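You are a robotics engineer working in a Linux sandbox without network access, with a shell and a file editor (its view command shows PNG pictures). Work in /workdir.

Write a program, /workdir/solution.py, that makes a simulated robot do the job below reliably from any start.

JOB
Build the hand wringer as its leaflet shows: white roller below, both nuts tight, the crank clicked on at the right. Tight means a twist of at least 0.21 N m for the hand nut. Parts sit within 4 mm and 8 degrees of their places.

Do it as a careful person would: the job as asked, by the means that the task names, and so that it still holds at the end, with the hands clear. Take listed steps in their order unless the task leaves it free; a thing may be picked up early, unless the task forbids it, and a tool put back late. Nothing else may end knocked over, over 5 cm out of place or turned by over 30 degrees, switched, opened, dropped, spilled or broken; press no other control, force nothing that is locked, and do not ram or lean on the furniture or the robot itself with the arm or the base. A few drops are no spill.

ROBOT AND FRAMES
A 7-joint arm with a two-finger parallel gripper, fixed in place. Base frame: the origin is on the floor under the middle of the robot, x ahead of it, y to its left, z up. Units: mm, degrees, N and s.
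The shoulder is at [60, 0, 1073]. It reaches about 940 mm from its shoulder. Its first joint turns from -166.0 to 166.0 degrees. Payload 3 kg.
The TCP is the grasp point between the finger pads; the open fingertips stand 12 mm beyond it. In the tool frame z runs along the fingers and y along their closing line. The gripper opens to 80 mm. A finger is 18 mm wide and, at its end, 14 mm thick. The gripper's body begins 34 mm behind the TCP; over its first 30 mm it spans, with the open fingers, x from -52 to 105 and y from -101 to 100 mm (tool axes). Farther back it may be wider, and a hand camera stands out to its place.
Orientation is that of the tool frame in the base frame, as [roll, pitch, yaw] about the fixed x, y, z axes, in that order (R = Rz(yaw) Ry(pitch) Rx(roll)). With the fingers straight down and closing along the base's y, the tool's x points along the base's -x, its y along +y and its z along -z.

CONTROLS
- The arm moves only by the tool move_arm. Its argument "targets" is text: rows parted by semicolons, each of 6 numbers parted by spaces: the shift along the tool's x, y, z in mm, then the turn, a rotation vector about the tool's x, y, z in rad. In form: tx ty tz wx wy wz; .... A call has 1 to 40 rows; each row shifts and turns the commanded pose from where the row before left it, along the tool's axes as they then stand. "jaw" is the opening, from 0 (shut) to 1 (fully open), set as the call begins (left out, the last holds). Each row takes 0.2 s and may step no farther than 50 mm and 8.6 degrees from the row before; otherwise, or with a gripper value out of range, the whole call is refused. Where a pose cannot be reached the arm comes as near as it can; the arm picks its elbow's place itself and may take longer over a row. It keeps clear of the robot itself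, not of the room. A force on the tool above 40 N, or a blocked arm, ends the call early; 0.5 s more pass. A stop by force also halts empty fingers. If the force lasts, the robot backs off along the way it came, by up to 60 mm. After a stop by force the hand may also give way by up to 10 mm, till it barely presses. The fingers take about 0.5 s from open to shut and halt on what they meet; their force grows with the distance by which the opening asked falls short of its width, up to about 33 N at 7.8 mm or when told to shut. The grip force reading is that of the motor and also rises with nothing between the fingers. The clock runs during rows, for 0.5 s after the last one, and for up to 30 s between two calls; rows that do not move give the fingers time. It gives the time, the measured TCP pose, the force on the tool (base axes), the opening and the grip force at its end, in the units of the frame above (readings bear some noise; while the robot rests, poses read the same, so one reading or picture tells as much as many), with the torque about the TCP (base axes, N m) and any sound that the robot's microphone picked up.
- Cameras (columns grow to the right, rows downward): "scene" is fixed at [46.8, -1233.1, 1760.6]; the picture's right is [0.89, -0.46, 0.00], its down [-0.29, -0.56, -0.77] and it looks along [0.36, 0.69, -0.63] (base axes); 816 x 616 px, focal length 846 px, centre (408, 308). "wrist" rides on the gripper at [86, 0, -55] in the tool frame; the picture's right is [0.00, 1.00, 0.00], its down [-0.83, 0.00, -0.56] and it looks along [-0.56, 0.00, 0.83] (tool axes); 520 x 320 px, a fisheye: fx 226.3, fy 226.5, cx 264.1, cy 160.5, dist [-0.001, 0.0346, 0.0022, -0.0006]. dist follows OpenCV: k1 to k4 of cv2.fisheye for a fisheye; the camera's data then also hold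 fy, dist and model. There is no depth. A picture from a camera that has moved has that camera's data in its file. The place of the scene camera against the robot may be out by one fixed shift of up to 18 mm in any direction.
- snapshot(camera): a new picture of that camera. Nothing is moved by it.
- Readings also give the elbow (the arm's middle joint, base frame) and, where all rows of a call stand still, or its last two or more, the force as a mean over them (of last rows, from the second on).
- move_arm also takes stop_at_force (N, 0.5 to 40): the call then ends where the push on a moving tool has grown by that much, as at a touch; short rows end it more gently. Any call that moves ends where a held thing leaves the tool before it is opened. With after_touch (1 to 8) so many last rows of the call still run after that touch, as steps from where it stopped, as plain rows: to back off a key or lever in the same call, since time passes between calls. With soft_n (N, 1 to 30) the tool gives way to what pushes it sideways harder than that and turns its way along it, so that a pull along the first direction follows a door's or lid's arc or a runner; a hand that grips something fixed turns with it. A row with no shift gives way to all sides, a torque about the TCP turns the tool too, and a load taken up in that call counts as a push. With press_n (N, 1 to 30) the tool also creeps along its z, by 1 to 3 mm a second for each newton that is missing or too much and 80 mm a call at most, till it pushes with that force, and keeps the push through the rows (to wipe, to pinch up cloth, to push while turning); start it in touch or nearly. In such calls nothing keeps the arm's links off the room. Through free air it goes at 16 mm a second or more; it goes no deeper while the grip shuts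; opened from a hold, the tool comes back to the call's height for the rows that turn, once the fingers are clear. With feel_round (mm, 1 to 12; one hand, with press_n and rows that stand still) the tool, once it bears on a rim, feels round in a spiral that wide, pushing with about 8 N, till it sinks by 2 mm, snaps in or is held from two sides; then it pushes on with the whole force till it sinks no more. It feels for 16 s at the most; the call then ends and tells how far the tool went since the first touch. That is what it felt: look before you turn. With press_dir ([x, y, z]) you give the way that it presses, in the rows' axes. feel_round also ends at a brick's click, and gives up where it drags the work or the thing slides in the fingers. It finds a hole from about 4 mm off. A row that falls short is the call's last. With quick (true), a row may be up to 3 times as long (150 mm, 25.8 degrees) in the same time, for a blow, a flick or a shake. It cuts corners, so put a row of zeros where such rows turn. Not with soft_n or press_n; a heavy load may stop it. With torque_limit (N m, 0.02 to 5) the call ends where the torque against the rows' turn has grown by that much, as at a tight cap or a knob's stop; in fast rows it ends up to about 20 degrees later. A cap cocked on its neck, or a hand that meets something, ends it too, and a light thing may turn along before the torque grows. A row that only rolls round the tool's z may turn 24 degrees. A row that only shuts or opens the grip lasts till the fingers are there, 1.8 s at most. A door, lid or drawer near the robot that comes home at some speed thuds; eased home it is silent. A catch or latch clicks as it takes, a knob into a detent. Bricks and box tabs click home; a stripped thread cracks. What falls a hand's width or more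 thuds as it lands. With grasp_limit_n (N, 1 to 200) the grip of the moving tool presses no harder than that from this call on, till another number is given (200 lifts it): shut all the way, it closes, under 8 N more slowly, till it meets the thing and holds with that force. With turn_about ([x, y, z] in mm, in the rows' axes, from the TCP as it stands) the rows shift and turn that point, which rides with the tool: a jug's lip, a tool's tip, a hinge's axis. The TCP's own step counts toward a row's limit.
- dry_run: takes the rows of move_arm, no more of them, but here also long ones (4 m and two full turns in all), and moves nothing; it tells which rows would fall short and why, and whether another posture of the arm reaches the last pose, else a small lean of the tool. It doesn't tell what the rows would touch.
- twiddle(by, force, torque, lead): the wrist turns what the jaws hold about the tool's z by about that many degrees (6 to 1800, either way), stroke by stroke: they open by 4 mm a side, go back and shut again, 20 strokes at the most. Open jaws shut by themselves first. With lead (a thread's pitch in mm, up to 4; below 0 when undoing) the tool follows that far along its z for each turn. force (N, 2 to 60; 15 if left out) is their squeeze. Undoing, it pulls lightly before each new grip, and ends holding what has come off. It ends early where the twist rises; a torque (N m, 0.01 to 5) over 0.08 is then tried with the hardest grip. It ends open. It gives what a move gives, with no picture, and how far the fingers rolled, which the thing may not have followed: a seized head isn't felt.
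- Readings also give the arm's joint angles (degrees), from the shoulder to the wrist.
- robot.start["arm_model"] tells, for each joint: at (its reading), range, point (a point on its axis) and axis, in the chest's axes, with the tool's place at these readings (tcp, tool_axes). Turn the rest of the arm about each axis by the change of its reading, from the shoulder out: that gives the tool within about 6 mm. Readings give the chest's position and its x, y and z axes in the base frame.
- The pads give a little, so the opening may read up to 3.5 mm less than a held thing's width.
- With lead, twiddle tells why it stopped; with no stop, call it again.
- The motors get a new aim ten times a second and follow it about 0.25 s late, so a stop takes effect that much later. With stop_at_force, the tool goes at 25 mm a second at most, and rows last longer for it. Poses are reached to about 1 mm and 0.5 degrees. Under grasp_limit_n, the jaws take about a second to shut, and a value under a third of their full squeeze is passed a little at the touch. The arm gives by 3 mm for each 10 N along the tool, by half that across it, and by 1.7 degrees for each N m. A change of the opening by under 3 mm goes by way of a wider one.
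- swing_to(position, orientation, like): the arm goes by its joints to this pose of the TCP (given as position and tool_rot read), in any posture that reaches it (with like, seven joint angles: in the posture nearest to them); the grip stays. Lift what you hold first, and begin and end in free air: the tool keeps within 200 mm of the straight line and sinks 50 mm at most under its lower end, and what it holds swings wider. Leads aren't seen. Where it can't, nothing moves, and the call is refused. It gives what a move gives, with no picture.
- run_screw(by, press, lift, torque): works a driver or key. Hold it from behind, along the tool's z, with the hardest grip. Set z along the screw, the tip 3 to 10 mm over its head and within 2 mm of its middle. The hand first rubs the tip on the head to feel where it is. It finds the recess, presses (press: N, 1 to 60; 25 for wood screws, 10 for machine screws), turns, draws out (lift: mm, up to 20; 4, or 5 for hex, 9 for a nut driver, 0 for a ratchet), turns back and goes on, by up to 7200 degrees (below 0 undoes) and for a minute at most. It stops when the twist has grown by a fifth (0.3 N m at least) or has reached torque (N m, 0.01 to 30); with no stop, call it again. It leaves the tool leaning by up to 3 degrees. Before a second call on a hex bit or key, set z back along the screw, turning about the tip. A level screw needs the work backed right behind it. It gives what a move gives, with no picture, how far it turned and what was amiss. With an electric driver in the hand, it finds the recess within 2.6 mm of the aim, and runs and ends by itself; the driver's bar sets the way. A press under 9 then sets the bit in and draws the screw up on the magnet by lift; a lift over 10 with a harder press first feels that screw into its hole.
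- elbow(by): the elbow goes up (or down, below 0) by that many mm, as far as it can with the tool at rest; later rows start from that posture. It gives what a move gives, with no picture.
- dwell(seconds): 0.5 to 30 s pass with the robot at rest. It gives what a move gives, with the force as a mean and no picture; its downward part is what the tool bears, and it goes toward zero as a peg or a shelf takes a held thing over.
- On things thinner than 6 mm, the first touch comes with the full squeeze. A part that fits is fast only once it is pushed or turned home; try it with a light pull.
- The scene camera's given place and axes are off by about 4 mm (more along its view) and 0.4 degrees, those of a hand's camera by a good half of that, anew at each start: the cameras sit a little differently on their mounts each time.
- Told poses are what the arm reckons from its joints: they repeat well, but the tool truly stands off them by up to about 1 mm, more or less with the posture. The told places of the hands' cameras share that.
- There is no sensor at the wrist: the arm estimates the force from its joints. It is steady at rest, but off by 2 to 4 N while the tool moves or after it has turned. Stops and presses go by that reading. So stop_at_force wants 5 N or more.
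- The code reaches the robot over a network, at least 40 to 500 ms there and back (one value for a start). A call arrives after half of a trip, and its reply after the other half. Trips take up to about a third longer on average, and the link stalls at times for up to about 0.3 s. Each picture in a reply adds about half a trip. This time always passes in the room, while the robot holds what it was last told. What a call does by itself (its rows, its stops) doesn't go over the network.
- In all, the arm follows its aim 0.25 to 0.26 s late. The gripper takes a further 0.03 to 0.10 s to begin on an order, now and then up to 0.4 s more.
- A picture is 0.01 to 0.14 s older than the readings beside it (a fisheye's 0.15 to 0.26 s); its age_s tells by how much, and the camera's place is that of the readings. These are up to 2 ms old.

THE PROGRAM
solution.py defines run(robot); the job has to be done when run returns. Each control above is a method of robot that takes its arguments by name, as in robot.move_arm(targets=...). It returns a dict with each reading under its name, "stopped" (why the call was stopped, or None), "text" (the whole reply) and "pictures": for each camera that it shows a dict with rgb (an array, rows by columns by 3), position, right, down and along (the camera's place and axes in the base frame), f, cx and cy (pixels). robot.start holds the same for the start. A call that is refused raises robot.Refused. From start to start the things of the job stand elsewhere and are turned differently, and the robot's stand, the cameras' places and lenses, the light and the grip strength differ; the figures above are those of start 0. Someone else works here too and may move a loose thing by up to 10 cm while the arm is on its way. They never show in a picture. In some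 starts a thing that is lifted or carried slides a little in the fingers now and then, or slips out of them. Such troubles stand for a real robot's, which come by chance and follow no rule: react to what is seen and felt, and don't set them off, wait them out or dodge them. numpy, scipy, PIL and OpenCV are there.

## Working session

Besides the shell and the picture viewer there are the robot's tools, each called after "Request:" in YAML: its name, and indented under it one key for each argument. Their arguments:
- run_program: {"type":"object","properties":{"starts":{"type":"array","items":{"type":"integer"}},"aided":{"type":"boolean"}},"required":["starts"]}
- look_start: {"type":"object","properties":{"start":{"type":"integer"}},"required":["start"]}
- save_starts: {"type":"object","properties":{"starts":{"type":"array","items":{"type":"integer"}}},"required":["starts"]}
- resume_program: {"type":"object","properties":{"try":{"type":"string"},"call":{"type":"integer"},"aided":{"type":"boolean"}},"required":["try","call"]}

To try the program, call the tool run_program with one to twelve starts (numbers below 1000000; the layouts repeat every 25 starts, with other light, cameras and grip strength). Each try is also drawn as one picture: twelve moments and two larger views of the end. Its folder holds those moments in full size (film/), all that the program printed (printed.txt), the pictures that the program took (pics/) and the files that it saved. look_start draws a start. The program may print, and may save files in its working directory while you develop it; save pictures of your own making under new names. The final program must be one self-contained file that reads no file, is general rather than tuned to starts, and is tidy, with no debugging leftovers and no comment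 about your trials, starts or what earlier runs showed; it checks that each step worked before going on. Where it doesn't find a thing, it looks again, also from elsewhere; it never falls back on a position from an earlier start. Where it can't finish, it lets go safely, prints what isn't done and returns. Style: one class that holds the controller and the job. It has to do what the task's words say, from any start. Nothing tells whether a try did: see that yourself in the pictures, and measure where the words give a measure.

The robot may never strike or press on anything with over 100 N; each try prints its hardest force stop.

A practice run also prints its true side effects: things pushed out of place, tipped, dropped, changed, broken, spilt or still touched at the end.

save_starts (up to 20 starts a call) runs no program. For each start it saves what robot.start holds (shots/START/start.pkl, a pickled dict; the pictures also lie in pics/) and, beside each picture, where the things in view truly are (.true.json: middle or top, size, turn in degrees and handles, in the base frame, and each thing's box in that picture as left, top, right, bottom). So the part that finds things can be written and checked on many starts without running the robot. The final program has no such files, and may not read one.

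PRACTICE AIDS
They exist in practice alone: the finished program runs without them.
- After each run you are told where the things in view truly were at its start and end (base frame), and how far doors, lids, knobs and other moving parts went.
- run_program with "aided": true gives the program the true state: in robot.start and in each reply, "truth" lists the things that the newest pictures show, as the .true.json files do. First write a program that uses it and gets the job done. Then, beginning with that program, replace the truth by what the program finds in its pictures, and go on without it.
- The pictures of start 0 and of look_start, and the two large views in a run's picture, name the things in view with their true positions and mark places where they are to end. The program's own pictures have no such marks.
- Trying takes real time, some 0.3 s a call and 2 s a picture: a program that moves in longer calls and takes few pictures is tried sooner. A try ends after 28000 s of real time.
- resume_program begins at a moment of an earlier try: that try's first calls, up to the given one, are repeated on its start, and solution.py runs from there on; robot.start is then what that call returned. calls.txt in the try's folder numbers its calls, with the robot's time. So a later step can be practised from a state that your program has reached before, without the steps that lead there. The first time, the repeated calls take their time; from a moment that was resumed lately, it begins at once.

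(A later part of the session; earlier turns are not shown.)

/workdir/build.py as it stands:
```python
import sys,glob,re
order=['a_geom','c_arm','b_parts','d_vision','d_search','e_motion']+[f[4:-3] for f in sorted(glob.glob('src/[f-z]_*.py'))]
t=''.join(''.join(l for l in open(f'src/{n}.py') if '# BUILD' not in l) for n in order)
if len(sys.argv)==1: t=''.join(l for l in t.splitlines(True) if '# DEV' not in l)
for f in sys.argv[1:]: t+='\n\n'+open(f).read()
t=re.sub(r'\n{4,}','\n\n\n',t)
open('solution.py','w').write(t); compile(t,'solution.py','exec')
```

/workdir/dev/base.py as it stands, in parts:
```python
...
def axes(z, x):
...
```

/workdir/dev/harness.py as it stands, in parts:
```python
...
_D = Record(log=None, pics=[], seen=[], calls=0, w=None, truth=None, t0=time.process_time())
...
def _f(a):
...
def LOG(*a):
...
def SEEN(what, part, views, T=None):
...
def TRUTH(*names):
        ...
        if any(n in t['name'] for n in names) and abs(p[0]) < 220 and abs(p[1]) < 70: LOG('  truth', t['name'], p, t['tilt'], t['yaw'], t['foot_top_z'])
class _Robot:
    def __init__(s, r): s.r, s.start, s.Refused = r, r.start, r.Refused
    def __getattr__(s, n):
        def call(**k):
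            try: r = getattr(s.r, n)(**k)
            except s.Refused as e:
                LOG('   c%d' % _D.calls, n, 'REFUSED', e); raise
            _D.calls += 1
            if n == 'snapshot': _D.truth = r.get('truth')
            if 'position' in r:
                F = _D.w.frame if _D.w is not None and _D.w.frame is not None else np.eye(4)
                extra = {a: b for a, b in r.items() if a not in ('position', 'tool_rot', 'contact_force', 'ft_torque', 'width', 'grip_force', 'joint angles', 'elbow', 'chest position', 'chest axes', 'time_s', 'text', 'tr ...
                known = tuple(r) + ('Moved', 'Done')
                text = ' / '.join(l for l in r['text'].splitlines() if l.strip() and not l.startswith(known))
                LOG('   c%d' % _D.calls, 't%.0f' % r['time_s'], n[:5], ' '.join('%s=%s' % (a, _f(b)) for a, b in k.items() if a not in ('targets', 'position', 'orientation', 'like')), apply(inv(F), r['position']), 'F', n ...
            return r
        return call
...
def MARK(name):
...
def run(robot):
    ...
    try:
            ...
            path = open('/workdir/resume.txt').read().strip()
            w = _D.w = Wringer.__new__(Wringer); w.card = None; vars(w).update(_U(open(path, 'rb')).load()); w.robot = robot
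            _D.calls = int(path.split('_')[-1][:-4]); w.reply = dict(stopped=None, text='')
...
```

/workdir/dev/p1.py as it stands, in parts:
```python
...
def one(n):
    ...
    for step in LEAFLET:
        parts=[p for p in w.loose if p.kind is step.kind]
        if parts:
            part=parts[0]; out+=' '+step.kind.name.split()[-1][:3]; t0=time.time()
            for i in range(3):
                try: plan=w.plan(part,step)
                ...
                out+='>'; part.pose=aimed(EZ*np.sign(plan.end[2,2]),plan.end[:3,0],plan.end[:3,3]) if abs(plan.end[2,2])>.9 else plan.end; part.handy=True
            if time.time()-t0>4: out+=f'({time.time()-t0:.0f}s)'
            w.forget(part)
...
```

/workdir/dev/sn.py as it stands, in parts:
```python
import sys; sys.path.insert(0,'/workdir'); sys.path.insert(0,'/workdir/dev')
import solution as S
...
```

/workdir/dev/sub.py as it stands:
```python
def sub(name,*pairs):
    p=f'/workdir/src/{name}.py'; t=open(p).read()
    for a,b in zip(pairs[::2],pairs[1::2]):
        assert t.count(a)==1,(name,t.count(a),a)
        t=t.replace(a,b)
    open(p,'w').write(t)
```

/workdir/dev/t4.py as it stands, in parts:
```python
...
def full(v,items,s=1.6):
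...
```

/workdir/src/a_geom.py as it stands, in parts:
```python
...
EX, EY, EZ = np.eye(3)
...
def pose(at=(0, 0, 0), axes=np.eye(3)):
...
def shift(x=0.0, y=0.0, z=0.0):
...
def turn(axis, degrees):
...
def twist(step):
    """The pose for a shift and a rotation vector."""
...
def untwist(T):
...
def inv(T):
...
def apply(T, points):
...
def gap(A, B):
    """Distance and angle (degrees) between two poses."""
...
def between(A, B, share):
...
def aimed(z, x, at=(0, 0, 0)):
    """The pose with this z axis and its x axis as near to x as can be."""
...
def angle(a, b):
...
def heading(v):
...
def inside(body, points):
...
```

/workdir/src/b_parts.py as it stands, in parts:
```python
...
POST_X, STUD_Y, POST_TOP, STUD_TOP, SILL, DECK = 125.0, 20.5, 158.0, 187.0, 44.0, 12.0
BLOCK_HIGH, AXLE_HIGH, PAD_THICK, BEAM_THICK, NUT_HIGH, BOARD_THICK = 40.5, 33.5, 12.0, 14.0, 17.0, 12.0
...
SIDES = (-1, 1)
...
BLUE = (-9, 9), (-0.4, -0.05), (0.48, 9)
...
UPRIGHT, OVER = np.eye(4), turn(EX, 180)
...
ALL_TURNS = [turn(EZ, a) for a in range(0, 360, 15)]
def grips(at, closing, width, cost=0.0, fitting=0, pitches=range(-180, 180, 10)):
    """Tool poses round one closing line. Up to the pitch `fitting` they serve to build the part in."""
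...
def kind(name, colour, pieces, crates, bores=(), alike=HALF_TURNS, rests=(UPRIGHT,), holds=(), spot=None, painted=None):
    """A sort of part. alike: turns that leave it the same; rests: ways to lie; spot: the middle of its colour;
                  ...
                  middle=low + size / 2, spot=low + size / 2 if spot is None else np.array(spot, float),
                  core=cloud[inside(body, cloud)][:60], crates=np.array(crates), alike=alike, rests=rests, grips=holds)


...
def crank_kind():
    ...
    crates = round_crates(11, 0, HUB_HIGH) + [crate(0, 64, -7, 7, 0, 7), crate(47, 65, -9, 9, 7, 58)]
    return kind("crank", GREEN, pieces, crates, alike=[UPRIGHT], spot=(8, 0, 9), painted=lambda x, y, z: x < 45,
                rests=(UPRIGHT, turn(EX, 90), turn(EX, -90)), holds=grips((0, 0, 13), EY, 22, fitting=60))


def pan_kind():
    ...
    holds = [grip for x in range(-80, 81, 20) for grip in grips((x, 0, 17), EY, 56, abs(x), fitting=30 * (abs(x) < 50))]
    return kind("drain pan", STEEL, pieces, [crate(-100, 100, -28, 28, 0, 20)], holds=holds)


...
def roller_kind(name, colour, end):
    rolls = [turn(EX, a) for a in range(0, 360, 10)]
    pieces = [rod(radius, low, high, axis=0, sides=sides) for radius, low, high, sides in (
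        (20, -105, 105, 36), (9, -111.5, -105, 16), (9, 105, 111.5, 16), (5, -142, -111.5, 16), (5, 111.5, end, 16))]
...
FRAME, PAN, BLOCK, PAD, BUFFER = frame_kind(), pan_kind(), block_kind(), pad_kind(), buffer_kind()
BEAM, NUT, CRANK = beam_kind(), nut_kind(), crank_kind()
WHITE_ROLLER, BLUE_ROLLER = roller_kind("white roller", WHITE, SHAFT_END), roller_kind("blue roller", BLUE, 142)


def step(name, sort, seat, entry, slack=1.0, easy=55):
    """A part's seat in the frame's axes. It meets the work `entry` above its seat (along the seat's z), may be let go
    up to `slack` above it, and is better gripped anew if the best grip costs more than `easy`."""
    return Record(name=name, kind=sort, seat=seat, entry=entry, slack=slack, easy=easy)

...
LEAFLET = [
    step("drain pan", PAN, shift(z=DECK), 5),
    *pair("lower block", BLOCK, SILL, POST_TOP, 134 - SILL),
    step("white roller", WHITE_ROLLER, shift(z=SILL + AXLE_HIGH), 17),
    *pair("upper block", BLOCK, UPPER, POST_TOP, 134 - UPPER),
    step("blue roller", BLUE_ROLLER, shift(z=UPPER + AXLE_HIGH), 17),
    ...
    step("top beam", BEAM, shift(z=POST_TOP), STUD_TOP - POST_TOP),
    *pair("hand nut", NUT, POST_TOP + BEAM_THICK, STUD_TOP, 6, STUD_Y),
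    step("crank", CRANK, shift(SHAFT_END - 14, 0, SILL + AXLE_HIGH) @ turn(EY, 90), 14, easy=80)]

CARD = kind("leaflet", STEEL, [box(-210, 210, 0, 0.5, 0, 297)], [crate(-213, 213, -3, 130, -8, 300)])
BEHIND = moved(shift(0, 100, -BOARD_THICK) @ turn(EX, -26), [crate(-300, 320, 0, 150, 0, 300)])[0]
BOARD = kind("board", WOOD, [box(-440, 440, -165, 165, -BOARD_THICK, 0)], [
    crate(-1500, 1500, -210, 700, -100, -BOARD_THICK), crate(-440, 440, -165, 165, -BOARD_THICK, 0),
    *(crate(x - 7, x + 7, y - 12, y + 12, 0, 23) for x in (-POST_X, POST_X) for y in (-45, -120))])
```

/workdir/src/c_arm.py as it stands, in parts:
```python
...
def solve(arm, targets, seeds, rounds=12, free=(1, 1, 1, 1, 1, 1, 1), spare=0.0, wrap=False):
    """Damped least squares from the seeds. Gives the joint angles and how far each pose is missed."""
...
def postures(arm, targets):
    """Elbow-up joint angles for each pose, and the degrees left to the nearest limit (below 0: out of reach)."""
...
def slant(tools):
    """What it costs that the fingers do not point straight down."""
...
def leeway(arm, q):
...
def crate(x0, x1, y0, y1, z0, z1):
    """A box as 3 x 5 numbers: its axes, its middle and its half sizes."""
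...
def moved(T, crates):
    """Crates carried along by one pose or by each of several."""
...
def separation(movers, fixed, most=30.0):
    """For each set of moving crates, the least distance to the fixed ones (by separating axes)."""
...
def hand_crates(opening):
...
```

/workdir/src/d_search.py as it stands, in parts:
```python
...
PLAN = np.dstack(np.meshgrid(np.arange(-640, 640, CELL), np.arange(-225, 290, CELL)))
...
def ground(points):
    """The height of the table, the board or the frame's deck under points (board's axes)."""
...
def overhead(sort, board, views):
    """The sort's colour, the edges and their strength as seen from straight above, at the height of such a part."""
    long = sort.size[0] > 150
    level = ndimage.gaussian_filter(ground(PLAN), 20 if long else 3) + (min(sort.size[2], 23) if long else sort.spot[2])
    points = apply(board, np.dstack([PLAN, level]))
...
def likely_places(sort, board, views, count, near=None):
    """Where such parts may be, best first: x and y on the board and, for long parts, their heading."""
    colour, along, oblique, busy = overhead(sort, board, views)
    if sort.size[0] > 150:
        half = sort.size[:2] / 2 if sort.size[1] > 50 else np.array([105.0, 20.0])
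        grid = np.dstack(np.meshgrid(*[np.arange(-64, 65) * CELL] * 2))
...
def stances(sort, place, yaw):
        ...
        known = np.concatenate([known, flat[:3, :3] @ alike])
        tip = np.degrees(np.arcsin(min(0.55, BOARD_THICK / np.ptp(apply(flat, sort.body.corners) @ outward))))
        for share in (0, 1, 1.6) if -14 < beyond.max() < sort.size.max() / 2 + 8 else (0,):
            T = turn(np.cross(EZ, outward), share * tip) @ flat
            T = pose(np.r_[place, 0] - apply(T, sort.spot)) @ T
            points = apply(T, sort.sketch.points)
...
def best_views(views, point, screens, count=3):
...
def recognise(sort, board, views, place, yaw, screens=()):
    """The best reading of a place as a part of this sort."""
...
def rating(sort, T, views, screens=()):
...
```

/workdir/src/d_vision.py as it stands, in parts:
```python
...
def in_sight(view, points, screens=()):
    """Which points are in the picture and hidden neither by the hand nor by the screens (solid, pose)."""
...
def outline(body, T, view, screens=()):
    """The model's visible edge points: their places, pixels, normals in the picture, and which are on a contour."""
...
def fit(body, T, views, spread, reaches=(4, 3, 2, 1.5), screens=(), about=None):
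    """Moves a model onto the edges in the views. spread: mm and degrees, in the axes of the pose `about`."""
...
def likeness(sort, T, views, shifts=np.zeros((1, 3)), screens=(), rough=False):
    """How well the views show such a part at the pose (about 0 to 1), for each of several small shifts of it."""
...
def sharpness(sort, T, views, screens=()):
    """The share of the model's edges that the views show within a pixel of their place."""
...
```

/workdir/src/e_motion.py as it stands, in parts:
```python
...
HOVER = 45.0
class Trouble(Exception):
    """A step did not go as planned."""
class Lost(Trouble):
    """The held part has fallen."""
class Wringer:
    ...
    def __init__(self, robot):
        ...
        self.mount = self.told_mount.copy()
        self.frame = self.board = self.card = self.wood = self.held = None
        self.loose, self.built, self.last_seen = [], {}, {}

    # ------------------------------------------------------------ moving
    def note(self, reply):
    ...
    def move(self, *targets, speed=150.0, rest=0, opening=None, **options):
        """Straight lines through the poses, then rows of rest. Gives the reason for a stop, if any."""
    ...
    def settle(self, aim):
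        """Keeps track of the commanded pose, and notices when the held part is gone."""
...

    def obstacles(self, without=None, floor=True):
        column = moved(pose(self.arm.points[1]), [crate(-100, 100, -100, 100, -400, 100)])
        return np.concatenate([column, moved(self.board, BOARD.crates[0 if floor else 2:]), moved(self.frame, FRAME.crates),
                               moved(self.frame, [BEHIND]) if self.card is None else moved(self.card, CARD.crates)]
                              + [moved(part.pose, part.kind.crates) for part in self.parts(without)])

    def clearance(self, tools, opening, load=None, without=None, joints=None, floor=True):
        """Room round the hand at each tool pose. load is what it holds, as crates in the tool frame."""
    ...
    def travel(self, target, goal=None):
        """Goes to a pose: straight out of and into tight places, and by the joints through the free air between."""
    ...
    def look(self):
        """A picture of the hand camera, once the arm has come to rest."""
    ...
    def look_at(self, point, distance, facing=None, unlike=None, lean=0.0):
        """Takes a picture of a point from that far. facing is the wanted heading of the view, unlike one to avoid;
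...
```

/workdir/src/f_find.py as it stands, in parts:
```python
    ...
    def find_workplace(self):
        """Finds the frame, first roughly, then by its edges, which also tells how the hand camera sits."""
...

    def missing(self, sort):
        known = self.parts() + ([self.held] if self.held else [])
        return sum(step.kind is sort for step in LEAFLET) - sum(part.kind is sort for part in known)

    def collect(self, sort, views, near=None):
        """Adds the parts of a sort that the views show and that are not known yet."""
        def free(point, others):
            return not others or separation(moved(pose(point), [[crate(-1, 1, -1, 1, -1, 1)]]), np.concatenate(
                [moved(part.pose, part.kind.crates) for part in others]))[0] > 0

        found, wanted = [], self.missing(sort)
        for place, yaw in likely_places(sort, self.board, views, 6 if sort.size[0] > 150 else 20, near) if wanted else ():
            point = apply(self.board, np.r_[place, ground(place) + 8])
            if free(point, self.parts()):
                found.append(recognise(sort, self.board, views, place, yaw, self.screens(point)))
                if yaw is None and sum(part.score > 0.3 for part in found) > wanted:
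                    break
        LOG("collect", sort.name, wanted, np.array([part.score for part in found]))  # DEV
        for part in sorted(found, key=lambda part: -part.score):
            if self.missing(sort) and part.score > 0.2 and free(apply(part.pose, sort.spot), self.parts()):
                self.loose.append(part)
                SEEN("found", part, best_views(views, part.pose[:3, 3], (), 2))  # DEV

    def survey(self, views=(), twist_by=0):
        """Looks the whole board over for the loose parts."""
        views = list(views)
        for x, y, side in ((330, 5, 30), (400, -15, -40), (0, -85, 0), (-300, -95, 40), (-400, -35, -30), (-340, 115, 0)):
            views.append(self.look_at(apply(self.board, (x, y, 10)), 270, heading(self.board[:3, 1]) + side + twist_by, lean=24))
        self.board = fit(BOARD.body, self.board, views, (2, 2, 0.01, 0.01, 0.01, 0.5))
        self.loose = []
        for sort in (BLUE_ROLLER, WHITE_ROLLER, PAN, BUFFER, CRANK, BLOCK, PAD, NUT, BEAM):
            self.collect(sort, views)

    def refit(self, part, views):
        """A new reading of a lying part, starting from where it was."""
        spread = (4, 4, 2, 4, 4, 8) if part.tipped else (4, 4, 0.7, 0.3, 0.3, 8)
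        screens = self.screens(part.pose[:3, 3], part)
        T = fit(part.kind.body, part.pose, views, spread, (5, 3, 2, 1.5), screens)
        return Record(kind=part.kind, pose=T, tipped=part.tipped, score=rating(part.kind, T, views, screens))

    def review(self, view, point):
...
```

View /workdir/v/a.png

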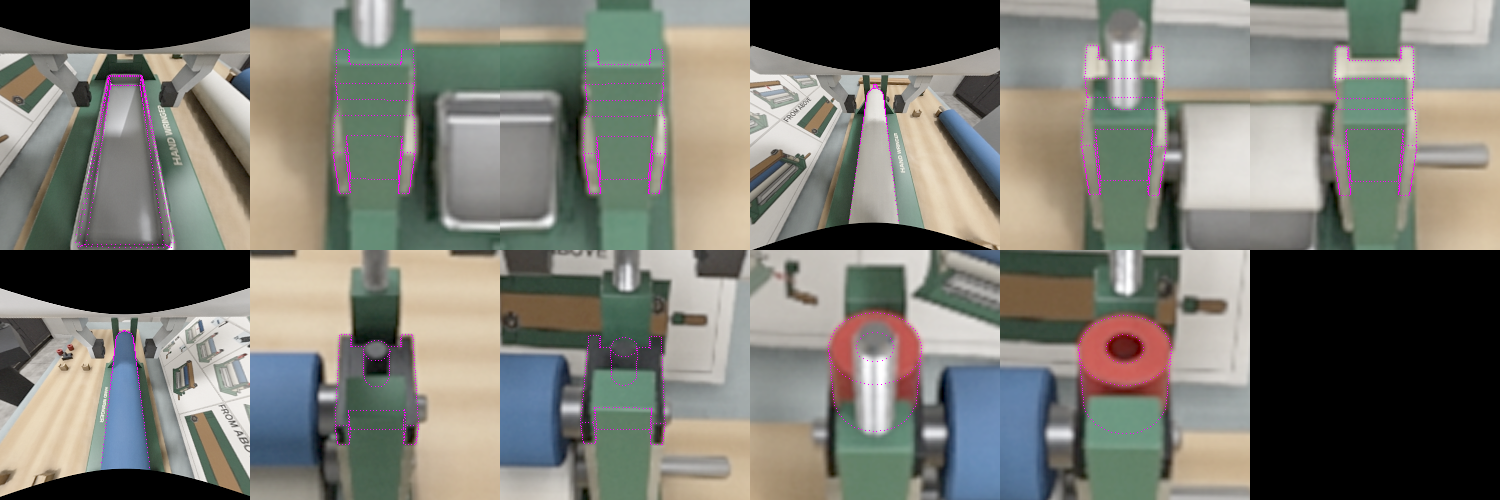

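```bash
cd /workdir && cat > src/g_grip.py <<'EOF'

    # ------------------------------------------------------------ choosing a grip

    def strain(self, tools, before, opening, without):
        """The cost of going straight from the poses `before` to the tool poses; infinite where it cannot be done."""
        cost = np.full(len(tools), np.inf)
        floor = separation(moved(tools, hand_crates(opening)), moved(self.board, BOARD.crates[:2]))
        i = np.flatnonzero((floor > 0.4) & np.isfinite(slant(tools)))
        if len(i):
            joints, spare = postures(self.arm, tools[i])
            i, joints, spare = i[spare > 3], joints[spare > 3], spare[spare > 3]
        if len(i):
            earlier, miss = solve(self.arm, before[i], joints)
            spare = np.minimum(spare, np.where(miss < 0.5, leeway(self.arm, earlier), 0))
            room = np.min([self.clearance(T, opening, without=without, joints=q, floor=False)
                           for T, q in ((tools[i], joints), ((tools[i] + before[i]) / 2, None), (before[i], earlier))], 0)
            cost[i] = np.where((spare > 3) & (room > 0.8), 5 * np.maximum(0, 7 - room) + 1.5 * np.maximum(0, 15 - spare)
                               + np.maximum(0, 15 - joints[:, 5]).clip(0, 30), np.inf)
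        return cost

    def handiness(self, part, places, holds):
        """Roughly what the best of these grips would cost if the part lay at each of the places."""
        tools = (shift(z=4) @ np.array(places)[:, None] @ [grip.tool for grip in holds]).reshape(-1, 4, 4)
        cost = slant(tools) + self.strain(tools, tools @ shift(z=-HOVER), min(80, holds[0].width + 18), part)
        return (cost.reshape(len(places), -1) + [grip.cost for grip in holds]).min(1)

    def ways_to_grip(self, part, fitting):
        """Grips on a lying part, raised till the fingers clear the ground. Those that only move it may be askew."""
        skews = [(UPRIGHT, 0)]
        if not fitting:
            skews += [(turn(EX, a), 2.5 * abs(a)) for a in (-8, 8, -16, 16)]
            skews += [(turn(EZ, a), 1.5 * abs(a)) for a in (-10, 10, -20, 20) if part.kind in (BLOCK, PAD)]
        options = []
        for grip in part.kind.grips:
            square = part.pose @ grip.tool
            if square[2, 2] < -0.45 and abs(square[2, 1]) < 0.62 and (grip.fitting or not fitting):
                options += [Record(tool=square @ skew, skew=skew, width=grip.width, opening=min(80, grip.width + play),
                                   cost=grip.cost + extra + 12 * (play < 10)) for skew, extra in skews for play in (18, 8)]
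        tips = np.array(list(itertools.product((-9, 9), (-14, -0.01, 0.01, 14), (12,))))
        pad, crates, usable = np.mgrid[-6:7:4, 0:1, -4:11:1.5].reshape(3, -1).T, part.kind.crates, []
        for option in options:
            sweep = np.concatenate([tips + np.sign(tips) * (0, width / 2, 0) for width in (option.width, option.opening)])
            sweep = apply(inv(self.board) @ option.tool, sweep)
            lift = max(0.0, (ground(sweep) + 1.3 - sweep[:, 2]).max())
            option.tool = option.tool @ pose(lift * option.tool[2, :3] * (1, 0, 1) / (1 - option.tool[2, 1] ** 2))
            within = inv(part.pose) @ option.tool
            touches = apply(within, pad + np.outer(SIDES, EY)[:, None] * (option.width / 2 - 2.5))
            local = np.einsum("sncj,cjk->snck", touches[:, :, None] - crates[:, :, 3], crates[:, :, :3])
            bearing = (np.abs(local) < crates[:, :, 4]).all(3).any(2).mean(1).min()
            if lift < 9 and bearing > 0.22:
                option.hold = within @ option.skew.T
                option.cost += lift + 100 * max(0, 0.5 - bearing) + slant(option.tool)
                option.cost += 40 * sum(max(gap(option.tool, failed)) < 15 for failed in self.failed_grips)
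                usable.append(option)
        return sorted(usable, key=lambda option: option.cost)

    def choose_grip(self, part, options, ends, back):
        """The best grip that both takes the part where it lies and leaves it at one of the ends (pose, cost).
        back: the shift from an end to where the last straight stretch begins."""
        extra = np.array([cost for _, cost in ends for _ in part.kind.alike])
        ends = np.array([end @ same for end, _ in ends for same in part.kind.alike])
        best, known = Record(cost=np.inf), {}
        for first in range(0, len(options) if len(ends) else 0, 50):
            batch = [option for option in options[first:first + 50] if option.cost + extra.min() < best.cost - 10]
            fresh = [option for option in batch if not hasattr(option, "strain")]
            for opening in {option.opening for option in fresh}:
                some = [option for option in fresh if option.opening == opening]
                tools = np.array([option.tool for option in some])
                for option, strain in zip(some, self.strain(tools, tools @ shift(z=-HOVER), opening, part)):
                    option.strain = strain
            for option in sorted(batch, key=lambda option: option.cost + option.strain):
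                tools = ends @ option.hold
                costs = option.cost + option.strain + extra + slant(tools)
                tried = [e for e in np.argsort(costs) if costs[e] < best.cost - 5]
                keys = {e: (option.width, *np.round(tools[e, :3] * (50, 50, 50, 1) + 0.01).ravel()) for e in tried}
                new = dict(itertools.islice({key: tools[e] for e, key in keys.items() if key not in known}.items(), 150))
                if new:
                    poses = np.array(list(new.values()))
                    known.update(zip(new, self.strain(poses, pose(back) @ poses, option.width + 10, part)))
                for e, key in keys.items():
                    if costs[e] + known.get(key, np.inf) < best.cost:
                        best = Record(**{**vars(option), "cost": costs[e] + known[key], "end": ends[e], "seat": None})
        return best if best.cost < np.inf else None

    def seats(self, step):
        """The poses at which the step's part may be let go, each with a cost, and the way back from them."""
        seat, rolls = self.frame @ step.seat, range(-70, 71, 10) if step.kind is CRANK else (0,)
        return ([(seat @ shift(z=step.slack) @ turn(EZ, roll), 0.3 * abs(roll)) for roll in rolls],
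                seat[:3, 2] * (step.entry - step.slack + 12))

    def fitting_grips(self, part, step):
        """The few best grips for building a part in, wherever it comes from."""
        holds = [grip for grip in part.kind.grips if grip.fitting and grip.tool[2, 2] < -0.6][:60]
        ends, back = self.seats(step)
        ends = np.array([end @ same for end, _ in ends for same in part.kind.alike[::1 + len(part.kind.alike) // 7]])
        tools = (ends[:, None] @ [grip.tool for grip in holds]).reshape(-1, 4, 4)
        cost = (slant(tools) + self.strain(tools, pose(back) @ tools, holds[0].width + 10, part)).reshape(len(ends), -1)
        holds = [Record(tool=grip.tool, width=grip.width, cost=grip.cost + best) for grip, best in zip(holds, cost.min(0))]
        return sorted(holds, key=lambda grip: grip.cost)[:4]

    def plan_direct(self, part, step):
        plan = self.choose_grip(part, self.ways_to_grip(part, True), *self.seats(step))
        if plan:
            plan.seat = pose(-step.slack * step.seat[:3, 2]) @ inv(self.frame) @ plan.end
        return plan

    def plan_aside(self, part, step):
        """Takes a part to a free place on the board from where it is easy to build in, or at least to a better lie."""
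        sort, options, fixed = part.kind, self.ways_to_grip(part, False), self.obstacles(part, floor=False)
        spots = np.array([self.board @ shift(*spot) for spot in np.mgrid[-400:401:40, -80:121:40].reshape(2, -1).T])
        poles = moved(spots, [crate(-1, 1, -1, 1, 0, 150)])
        room = separation(poles, fixed, 80) + 0.5 * separation(poles, moved(self.frame, FRAME.crates), 150)
        reach = np.linalg.norm((spots[:, :3, 3] - self.arm.points[1])[:, :2], axis=1)
        way = np.linalg.norm(spots[:, :3, 3] - part.pose[:3, 3], axis=1)
        spots = spots[np.argsort(0.3 * np.maximum(0, np.abs(reach - 560) - 80) + 0.07 * way - room)]
        leans = [(UPRIGHT, 0)]
        if abs(part.pose[2, 2]) < 0.6 or part.pose[2, 2] < 0 and sort is not BUFFER:
            leans += [(turn(axis, a), abs(a)) for axis in (EX, EY) for a in (-20, -10, 10, 20)]
        standing = lambda spot, T: spot @ shift(z=-apply(T, sort.body.corners)[:, 2].min()) @ T
        holds = self.fitting_grips(part, step)
        for rest, some in itertools.product(sort.rests, (spots[:2], spots[2:8], spots[8:40:4])):
            places = [spot @ turn(EZ, yaw) for spot in some for yaw in range(0, 360, 30)]
            lying = np.array([standing(place, rest) for place in places])
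            space = separation(moved(lying, sort.crates), fixed)
            costs = np.where(space > 12, 30 - space, np.inf)
            costs += self.handiness(part, lying, holds) if rest is UPRIGHT else 100
            plan = self.choose_grip(part, options, [(standing(place, lean @ rest), cost + extra) for lean, extra in leans
                                                    for place, cost in zip(places, costs) if cost < np.inf], 40 * EZ)
            if plan or all(getattr(option, "strain", 0) == np.inf for option in options):
                return plan
        return None

    def plan(self, part, step, detour):
        """How to take a part: straight to its seat, or to a handy place first, which counts `detour` more."""
        direct = self.plan_direct(part, step) if detour else None
        aside = None if direct and direct.cost < detour + 10 else self.plan_aside(part, step)
        return direct if direct and (not aside or direct.cost < aside.cost + detour) else aside

    def plan_drag(self, part):
        """A shift after which the part can be gripped, and a tool pose that presses on the part for it."""
        sort, on_board = part.kind, inv(self.board) @ part.pose
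        up = np.abs(on_board[2, :3]).argmax()
        tilt = np.cross(on_board[:3, up] * np.sign(on_board[2, up]), EZ)
        flat = pose(on_board[:3, 3], Rotation.from_rotvec(tilt).as_matrix() @ on_board[:3, :3])
        shifts = [turn(EZ, a)[:3, 0] * length for a in range(0, 360, 20) for length in (25, 45, 70, 100, 140)]
        ends = []
        for way in shifts:
            points = apply(pose(way) @ flat, sort.sketch.points)
            ends.append(self.board @ shift(z=ground(points).max() - points[:, 2].min()) @ pose(way) @ flat)
        fixed = self.obstacles(part, floor=False)
        if apply(on_board, sort.sketch.points)[:, 2].min() < -6 and np.linalg.norm(tilt) < 0.025:
            fixed = np.concatenate([fixed, moved(self.board, BOARD.crates[1:2])])
        shifts, ends = np.array(shifts) @ self.board[:3, :3].T, np.array(ends)
        room = np.array([separation(moved([pose(share * way) @ part.pose for way in shifts], sort.crates), fixed)
                         for share in np.linspace(0, 1, 6)])
        holds = sorted((grip for grip in sort.grips if (flat @ grip.tool)[2, 2] < -0.99), key=lambda grip: grip.cost)[:6]
        reach = np.linalg.norm((ends[:, :3, 3] - self.arm.points[1])[:, :2], axis=1)
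        cost = 0.15 * np.linalg.norm(shifts, axis=1) + 0.5 * np.maximum(0, reach - 730) + 0.5 * (30 - room[-1])
        cost += np.minimum(self.handiness(part, ends, holds), 150) if holds else 0
        cost[(room.min(0) < min(room[0, 0] - 0.5, 8)) | (apply(inv(self.board), ends[:, :3, 3])[:, 1] < -150)] = np.inf

        tools, effort = [], []
        for x in (0, -40, 40, -75, 75) if sort.long else (0,):
            plumb = apply(part.pose, sort.spot + x * EX) + np.outer(np.arange(60, -30, -0.5), EZ)
            top = plumb[inside(sort.body, apply(inv(part.pose), plumb + 7 * part.pose[:3, 1])).argmax()]
            for yaw, pitch in itertools.product(range(0, 360, 20), (0, -15, 15, -30, 30, -45, 45)):
                T = turn(EZ, yaw) @ aimed(-EZ, EX) @ turn(EY, pitch)
                tools.append(pose(top - apply(T, (8 * np.sign(-pitch), 0, 12))) @ T)
                effort.append(0.2 * abs(x))
        tools = np.array(tools)
        pressing = lambda way: self.strain(pose(way + 4 * EZ) @ tools, pose(way + 40 * EZ) @ tools, 0, part)
        effort += slant(tools) + pressing(0 * EZ)
        for k in np.argsort(cost)[:5]:
            total = cost[k] + effort + pressing(shifts[k] / 2) + pressing(shifts[k])
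            if total.min() < np.inf:
                return shifts[k], tools[total.argmin()]
        raise Trouble(f"the {sort.name} cannot be got at where it lies")

    # ------------------------------------------------------------ handling

    def drag(self, part):
        """Presses the shut fingers on a part that cannot be gripped where it lies, and slides it along."""
        way, tool = self.plan_drag(part)
        LOG("drag", part.kind.name, way @ self.frame[:3, :3], inv(self.frame) @ tool)  # DEV
        self.move(rest=1, opening=0)
        self.travel(shift(z=35) @ tool)
        self.move(shift(z=-5) @ tool, stop_at_force=6, speed=25)
        self.forget(part)
        self.hint(part.kind, part.pose[:3, 3] + way)
        self.move(pose(way) @ self.aim, speed=25, press_n=10, press_dir=self.in_tool(-EZ))
        self.move(shift(z=40) @ self.aim)
        self.move(rest=1, opening=80)

    def close_in(self, part, step, detour):
        """Brings the open hand over a part, seen closely from two sides. Gives the plan for it, or None to begin anew."""
        middle, plan = apply(part.pose, part.kind.middle), self.plan(part, step, detour)
        distance = 150 + 0.3 * part.kind.size[0]
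        change = lambda: gap(plan.tool, part.pose @ plan.hold @ plan.skew)
        if self.width < 78:
            self.move(rest=1, opening=80)
        views = [self.look_at(middle, distance, unlike=plan and heading(-plan.tool[:3, 0]), lean=12)]
        self.review(views[0], middle)
        for _ in range(4):
            if not self.is_loose(part):
                break
            if not plan or change()[0] > 3 or change()[1] > 5:
                plan = self.plan(part, step, detour)
            if plan and (plan.cost < 110 or not part.kind.long or part.kind.rolls):
                self.move(rest=1, opening=plan.opening)
                self.travel(plan.tool @ shift(z=-HOVER))
                views.append(self.look())
            elif len(views) > 1:
                return self.drag(part)
            else:
                plan = None
                views.append(self.look_at(middle, distance, unlike=heading(-views[0].tool[:3, 0]), lean=12))
            self.review(views[-1], middle, part if self.read_anew(part, views) else None)
            LOG("plan", *((plan.cost, "grip", plan.hold, "skew", untwist(plan.skew)[3:] * 57.3, "open", plan.opening, "direct", plan.seat is not None, "change", *change()) if plan else (None,)))  # DEV
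            if plan and self.is_loose(part) and change()[0] < 4 and change()[1] < 6:
                if self.clearance(part.pose @ plan.hold @ plan.skew, plan.opening, without=part, floor=False)[0] > 0:
                    return plan
                plan = None
        return None

    def pick_up(self, part, plan):
        target = part.pose @ plan.hold @ plan.skew
        self.failed_grips.append(target)
        if self.move(target, stop_at_force=10, speed=50) and gap(self.tool, target)[0] > 3:
            self.move(self.tool @ shift(z=-HOVER))
            raise Trouble(f"the fingers met something on their way to the {part.kind.name}")
        self.move(rest=3, opening=0)
        self.forget(part)
        if not -4.5 < self.width - plan.width < (1.5 if plan.skew is UPRIGHT else 8):
            self.move(rest=2, opening=plan.opening)
            self.move(self.aim @ shift(z=-HOVER))
            raise Trouble(f"the fingers did not close square on the {part.kind.name}")
        x, _, z, _, pitch, _ = untwist(plan.skew @ inv(self.tool) @ target @ plan.skew.T)
        as_it_lay = inv(self.tool) @ part.pose
        self.held = Record(kind=part.kind, width=self.width, origin=part.pose,
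                           in_hand=twist([x, 0, z, 0, pitch, 0]) @ inv(plan.hold))
        self.move(shift(z=35) @ self.aim @ shift(z=-10), speed=100)
        self.failed_grips.pop()
        self.check_hold(self.look(), [] if plan.skew is UPRIGHT else [as_it_lay, between(as_it_lay, self.held.in_hand, 0.5)])

    def check_hold(self, view, others=()):
        """Reads from a view how the held part sits between the fingers: it may have slid or tipped there."""
        held, sort = self.held, self.held.kind
        T = self.tool @ held.in_hand
        along = T[:3, 0] if sort.long else self.tool[:3, 0]
        pivot = aimed(np.cross(along, self.tool[:3, 1]), along, apply(self.tool, 5 * EZ))
        slides = np.mgrid[(slice(0, 1) if sort.long else slice(-9, 10, 1.5), slice(0, 1), slice(-6, 13, 1.5))]
        slides, guesses = slides.reshape(3, -1).T @ pivot[:3, :3].T, []
        for pitch in range(-35, 36, 5):
            tipped = pivot @ turn(EY, pitch) @ inv(pivot) @ T
            scores = likeness(sort, tipped, [view], slides, rough=True)
            guesses.append((scores.max(), pose(slides[scores.argmax()]) @ tipped))
        guesses = [guess for _, guess in sorted(guesses, key=lambda guess: -guess[0])[:3]]
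        readings = [fit(sort.body, guess, [view], (2, 0.2, 1.5, 0.3, 3, 0.3), (5, 3, 2, 1.5), about=pivot)
                    for guess in [T, *guesses, *(self.tool @ other for other in others)]]
        scores = np.array([rating(sort, reading, [view]) for reading in readings])
        best = scores.argmax() if scores.max() > 1.15 * scores[0] + 0.02 else 0
        held.score = scores[best]  # DEV
        SEEN("held", held, [view], readings[best])  # DEV
        LOG("   slide", inv(self.tool) @ readings[best] @ inv(held.in_hand), scores, "truth off", OFF(sort, readings[best], self.tool))  # DEV
        held.in_hand = inv(self.tool) @ readings[best]

    def let_go(self, away=None):
        """Opens the fingers and draws the hand back. Gives the pose at which the part was left."""
        held, self.held = self.held, None
        left = self.tool @ held.in_hand
        self.move(rest=3, opening=held.width + 10)
        self.move(self.aim @ shift(z=-HOVER) if away is None else pose(away) @ self.aim, speed=120)
        return left

    def set_down(self, place):
        sort = self.held.kind
        self.travel(shift(z=40) @ place @ inv(self.held.in_hand))
        view = self.look()
        self.check_hold(view)
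        self.review(view, place[:3, 3])
        tool = place @ inv(self.held.in_hand)
        self.move(shift(z=30) @ tool)
        self.move(shift(z=-0.5) @ tool, stop_at_force=7, speed=20)
        self.hint(sort, self.let_go()[:3, 3], 170)

    def fetch(self, step):
        """Ends with a part for the step in the hand. Gives its seat, turned to suit the grip."""
        seat, detour = apply(self.frame, step.seat[:3, 3]), 45
        for _ in range(12):
            part = min(self.lying(step.kind), key=lambda other: np.linalg.norm(other.pose[:3, 3] - seat) / 2
                       + np.linalg.norm(other.pose[:3, 3] - self.tool[:3, 3]) - 400 * abs(other.pose[2, 2]))
            plan = self.close_in(part, step, detour)
            if plan:
                self.pick_up(part, plan)
                if plan.seat is not None:
                    return plan.seat
                self.set_down(plan.end)
                detour += 100
        raise Trouble(f"the {step.kind.name} could not be picked up the right way")

    def make_room(self, step):
        """Moves away the parts that would be hard to get at once this step's part is in."""
        future = Record(kind=step.kind, pose=self.frame @ step.seat)
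        for part in list(self.loose):
            near = (np.abs(apply(inv(self.frame), part.pose[:3, 3])[:2]) < (270, 130)).all()
            if not near or part.kind.long or not self.is_loose(part):
                continue
            its_step = [other for other in LEAFLET if other.kind is part.kind][-1]
            now = self.plan_aside(part, its_step)
            self.loose.append(future)
            later = self.plan_aside(part, its_step)
            self.loose.pop()
            LOG("room", part.kind.name, now and now.cost, later and later.cost)  # DEV
            if now and (not later or later.cost > now.cost + 30):
                plan = self.close_in(part, its_step, None)
                if plan:
                    self.pick_up(part, plan)
                    self.set_down(plan.end)
                self.follow_hint(part.kind)
EOF
cat > src/h_build.py <<'EOF'

    # ------------------------------------------------------------ building

    def over(self, step, seat, height):
        """The tool pose that has the held part this far above its seat."""
        return self.frame @ pose(height * step.seat[:3, 2]) @ seat @ inv(self.held.in_hand)

    def offset(self, step, seat):
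        """Where the gripped spot of the held part is, in the axes of its seat."""
        spot = inv(self.held.in_hand)[:3, 3]
        offset = (apply(inv(self.frame), self.tool[:3, 3]) - apply(seat, spot)) @ step.seat[:3, :3]
        LOG("offset", offset)  # DEV
        return offset

    def check_frame(self, views):
        """Follows the frame, which stands loose on the board."""
        screens = [(part.kind.body, part.pose) for part in self.built.values()]
        screens += [(self.held.kind.body, self.tool @ self.held.in_hand)] if self.held else []
        if sum(outline(FRAME.body, self.frame, view, screens).lengths.sum() for view in views) < 300:
            return
        frame = fit(FRAME.body, self.frame, views, (1.5, 1.5, 0.3, 0.02, 0.02, 0.2), (4, 3, 2, 1.5), screens, self.frame)
        SEEN("frame", Record(kind=FRAME, pose=frame, score=sharpness(FRAME, frame, views, screens)), views)  # DEV
        for part in self.built.values():
            part.pose = frame @ inv(self.frame) @ part.pose
        self.frame = frame

    def line_up(self, step, seat):
        self.travel(self.over(step, seat, step.entry + 12))
        view = self.look()
        self.check_hold(view)
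        self.check_frame([view])
        self.move(self.over(step, seat, step.entry + 10), self.over(step, seat, step.entry + 4), speed=50)
        MARK("lined")  # DEV

    def feel(self, step, radius, force):
        self.move(rest=10, press_n=force, feel_round=radius, press_dir=self.in_tool(-(self.frame @ step.seat)[:3, 2]))

    def lower_in(self, step, seat):
        """Lowers the held part into its place, feeling for it where it catches, and lets go once it is deep enough."""
        deep_enough = lambda: self.offset(step, seat)[2] < step.slack + 2.5
        for radius in (3, 6):
            self.line_up(step, seat)
            self.move(self.over(step, seat, step.slack - 1), stop_at_force=7, speed=15)
            for _ in range(2):
                if not deep_enough():
                    self.feel(step, radius, 8)
            if deep_enough():
                return self.let_go(away=EZ * (step.entry - step.slack + 30))
            self.move(shift(z=step.entry + 12 - self.offset(step, seat)[2]) @ self.aim, speed=50)
        raise Trouble(f"the {step.name} does not go in")

    def click_on(self, step, seat):
        self.line_up(step, seat)
        self.move(self.over(step, seat, -3), stop_at_force=6, speed=10)
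        self.offset(step, seat)
        self.look()
        TRUTH("crank", "drive", "frame")  # DEV
        self.feel(step, 3, 12)
        self.offset(step, seat)
        self.look()
        TRUTH("crank", "drive", "frame")  # DEV
        self.move(pose(8 * self.frame[:3, 0]) @ self.aim, stop_at_force=7, speed=8)
        self.offset(step, seat)
        self.let_go()
        self.look()
        TRUTH("crank", "drive", "frame")  # DEV

    def inspect(self, step, views):
        """Where the views show the step's part on or above its seat."""
        sort, seat = step.kind, self.frame @ step.seat
        screens = self.screens(seat[:3, 3], self.built.get(step.name))
        if sort.long:
            shifts = np.mgrid[-12:13:2, -4:5:2, 0:step.entry:2].reshape(3, -1).T
        else:
            shifts = np.outer(np.arange(-3, 3), EZ)
        shifts, guesses = shifts @ seat[:3, :3].T, []
        rolls = range(0, 360, 6) if sort is CRANK else range(0, 60, 6) if sort is NUT else (0,)
        for roll, height in itertools.product(rolls, (0,) if sort.long else np.arange(2, step.entry, 6)):
            T = seat @ shift(z=height) @ turn(EZ, roll)
            scores = likeness(sort, T, views, shifts, screens, rough=True)
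            guesses.append((scores.max(), pose(shifts[scores.argmax()]) @ T))
        guesses = [seat] + [guess for _, guess in sorted(guesses, key=lambda guess: -guess[0])[:3]]
        readings = [fit(sort.body, T, views, (1.5, 1.5, 1.5, 1, 1, 4), (3, 2, 1.5), screens, T) for T in guesses]
        scores = np.array([rating(sort, T, views, screens) for T in readings])
        best = scores.argmax() if scores.max() > 1.15 * scores[0] else 0
        part = Record(kind=sort, pose=readings[best], score=scores[best], tipped=True, offset=(inv(seat) @ readings[best])[:3, 3])
        SEEN("built", part, views)  # DEV
        return part

    def confirm(self, step):
        """Looks at the part just put in, and counts it as built if it sits in its place."""
        middle = apply(self.frame @ step.seat, step.kind.spot)
        facing = heading(self.frame[:3, 1] if step.kind.long else self.frame[:3, 3] - middle)
        self.move(rest=1, opening=80)
        views = []
        for turned in (0, 60):
            views.append(self.look_at(middle, 170, facing + turned))
            self.check_frame(views)
            part = self.inspect(step, views)
            TRUTH(step.kind.name.split()[-1])  # DEV
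            if part.score > 0.15 and (np.abs(part.offset) < (2.5, 2.5, step.slack + 3 if step.kind is NUT else 3)).all():
                self.built[step.name] = part
                return
        if part.score > 0.15 and step.kind.long:
            self.loose.append(part)
        self.hint(step.kind, middle)
        raise Trouble(f"the {step.name} is not seen in its place")

    def put_in(self, step):
        if step.kind.long and step.kind is not PAN:
            self.make_room(step)
        seat = self.fetch(step)
        try:
            (self.click_on if step.kind is CRANK else self.lower_in)(step, seat)
        except Lost:
            if np.linalg.norm((inv(self.frame @ step.seat) @ self.tool)[:2, 3]) > 30:
                raise
        self.confirm(step)

    def twists(self, count, degrees, enough=np.inf):
        """Rolls the hand clockwise in steps and gives the torque against it after each."""
        torques = []
        while len(torques) < count and max(torques, default=0) < enough:
            self.move(self.aim @ turn(EZ, degrees))
            torques.append(self.reply["ft_torque"][2])
        return np.array(torques)

    def take_nut(self, nut, roll=0.0):
        """Puts the open fingers round a nut on its stud, with the wrist this far from the middle of its range."""
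        tools = np.array([aimed(-EZ, turn(EZ, yaw)[:3, 0], nut.pose[:3, 3] + 15 * EZ) for yaw in range(0, 360, 10)])
        joints, spare = postures(self.arm, tools)
        tool = tools[np.where(spare > 0, np.abs(joints[:, 6] - (self.arm.low + self.arm.high)[6] / 2 - roll), 999).argmin()]
        self.move(rest=1, opening=46)
        self.travel(shift(z=30) @ tool)
        if self.move(tool, stop_at_force=10, speed=25) and gap(self.tool, tool)[0] > 3:
            raise Trouble("the fingers met something on their way to the nut")

    def tighten(self, step):
        """Runs a nut down till it is seen on the beam, then turns it on till the twist is well over the one asked."""
        for _ in range(6):
            self.take_nut(self.built[step.name])
            turns = np.clip(self.built[step.name].offset[2] / THREAD + 0.5, 1, 3)
            stopped = self.note(self.robot.twiddle(by=round(360 * turns), lead=THREAD, torque=TIGHT))
            self.settle(self.tool)
            self.move(shift(z=25) @ self.aim, opening=60)
            view = self.look()
            self.check_frame([view])
            nut = self.inspect(step, [view])
            TRUTH("nut")  # DEV
            if nut.score > 0.12:
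                self.built[step.name] = nut
            if self.built[step.name].offset[2] > (3 if stopped else 1):
                continue
            self.take_nut(self.built[step.name], -40)
            start = self.aim
            for _ in range(4):
                idle = self.twists(6, 4).mean()
                self.move(rest=3, opening=0)
                twist_now = np.sort(self.twists(12, 5, idle + 2.5 * TIGHT) - idle)[-2:].mean()
                LOG("twist", twist_now, idle)  # DEV
                self.move(rest=2, opening=46)
                if twist_now > 1.5 * TIGHT:
                    self.move(shift(z=40) @ self.aim)
                    return
                self.move(start)
        raise Trouble(f"the {step.name} does not get tight")

    # ------------------------------------------------------------ the job

    def insist(self, action, *arguments, tries=6):
        """Does something, and tries again with empty hands when it goes wrong."""
        for attempt in range(tries):
            try:
                self.empty_hand()
                return action(*arguments)
            except Trouble as trouble:
                print(trouble)
                LOG("TROUBLE", trouble)  # DEV
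                if attempt == tries - 1:
                    raise

    def empty_hand(self):
        if self.held:
            self.set_down(self.held.origin)

    def work(self):
        if self.wood is None:  # DEV
            self.survey([self.find_workplace()])
        for step in LEAFLET:
            if step.name in self.built: continue  # DEV
            MARK(step.name)  # DEV
            self.insist(self.put_in, step)
            if step.kind is NUT:
                self.insist(self.tighten, step, tries=2)
        MARK("end")  # DEV
EOF
cat > /tmp/e.py <<'EOF'
import sys,re; sys.path.insert(0,'/workdir/dev')
from sub import sub
t=open('/workdir/src/f_find.py').read()
t=t[:t.index('    def missing(self')]+'''    def missing(self, sort):
        known = self.parts() + ([self.held] if self.held else [])
        return sum(step.kind is sort for step in LEAFLET) - sum(part.kind is sort for part in known)

    def is_loose(self, part):
        return any(part is other for other in self.loose)

    def collect(self, sort, views, near=None):
        """Adds the parts of a sort that the views show and that are not known yet. Gives the doubtful places."""
        def free(point):
            taken = np.concatenate([moved(part.pose, part.kind.crates) for part in self.parts()] + [self.card_crates()])
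            return separation(moved(pose(point), [[crate(-1, 1, -1, 1, -1, 1)]]), taken)[0] > 0

        found, wanted = [], self.missing(sort)
        for place, yaw in likely_places(sort, self.board, views, 6 if sort.long else 20, near) if wanted else ():
            point = apply(self.board, np.r_[place, ground(place) + 8])
            if free(point):
                found.append(recognise(sort, self.board, views, place, yaw, self.screens(point)))
                if not sort.long and sum(part.score > 0.3 for part in found) > wanted:
                    break
        LOG("collect", sort.name, wanted, np.array([part.score for part in found]))  # DEV
        for part in sorted(found, key=lambda part: -part.score):
            if self.missing(sort) and part.score > 0.2 and free(apply(part.pose, sort.spot)):
                doubts = sum(name == sort.name and np.linalg.norm(point - part.pose[:3, 3]) < 15 for name, point in self.mirages)
                if part.score > 0.2 + 0.04 * doubts:
                    self.loose.append(part)
                    SEEN("found", part, best_views(views, part.pose[:3, 3], (), 2))  # DEV
        return [apply(part.pose, sort.spot) for part in found[:8] if part.score > 0.1 and free(apply(part.pose, sort.spot))]

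    def survey(self, views=(), twist_by=0):
        """Looks the whole board over for the loose parts, and then closely at what may be a missing one."""
        views = list(views)
        for x, y, side in ((330, 5, 30), (400, -15, -40), (0, -85, 0), (-300, -95, 40), (-400, -35, -30), (-340, 115, 0)):
            views.append(self.look_at(apply(self.board, (x, y, 10)), 270, heading(self.board[:3, 1]) + side + twist_by, lean=24))
        self.board = fit(BOARD.body, self.board, views, (2, 2, 0.01, 0.01, 0.01, 0.5))
        self.loose = []
        doubtful = [(sort, self.collect(sort, views)) for sort in KINDS]
        for sort, points in doubtful:
            for point in points[:self.missing(sort) + 1]:
                if self.missing(sort):
                    self.look_round(sort, point, 170)

    def refit(self, part, views):
        """A new reading of a lying part, starting from where it was."""
        spread = (4, 4, 2, 4, 4, 8) if part.tipped else (4, 4, 0.7, 0.3, 0.3, 8)
        screens = self.screens(part.pose[:3, 3], part)
        T = fit(part.kind.body, part.pose, views, spread, (5, 3, 2, 1.5), screens)
        return Record(kind=part.kind, pose=T, tipped=part.tipped, score=rating(part.kind, T, views, screens))

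    def read_anew(self, part, views):
        """Takes the better of two readings: the old pose refitted, or a fresh search of the place.
        Tells whether the last view bears it out."""
        on_board, screens = inv(self.board) @ part.pose, self.screens(part.pose[:3, 3], part)
        kept = self.refit(part, views)
        fresh = recognise(part.kind, self.board, views, apply(on_board, part.kind.spot)[:2],
                          heading(on_board[:3, 0]) if part.kind.long else None, screens)
        SEEN("kept", kept, views)  # DEV
        if fresh.score > 1.1 * kept.score:
            fresh.pose = min((fresh.pose @ same for same in part.kind.alike), key=lambda T: gap(T, part.pose)[1])
            SEEN("fresh", fresh, views)  # DEV
            kept = fresh
        vars(part).update(vars(kept))
        LOG("   last view", rating(part.kind, part.pose, views[-1:], screens), "truth off", OFF(part.kind, part.pose, self.frame))  # DEV
        return part.score > 0.15 and rating(part.kind, part.pose, views[-1:], screens) > 0.12

    def review(self, view, point, but=None):
        """Checks the loose parts round a point against a new view, and looks for those that are no longer there."""
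        for part in list(self.loose):
            core = apply(part.pose, part.kind.core)
            shown = in_sight(view, core, self.screens(part.pose[:3, 3], part)).mean()
            if part is but or np.linalg.norm(core - point, axis=1).min() > 120 or shown < (0.4 if part.kind.long else 0.8):
                continue
            now = self.refit(part, [view])
            if now.score < 0.14:
                SEEN("gone", now, [view])  # DEV
                self.forget(part)
                self.collect(part.kind, [view], (part.pose[:3, 3], 160))
                self.mirages.append((part.kind.name, part.pose[:3, 3]))
            elif gap(now.pose, part.pose)[0] > 4:
                SEEN("shifted", now, [view])  # DEV
                part.pose = now.pose

    def forget(self, part):
        self.loose = [other for other in self.loose if other is not part]
        self.hints[part.kind.name] = [(part.pose[:3, 3], 250)]

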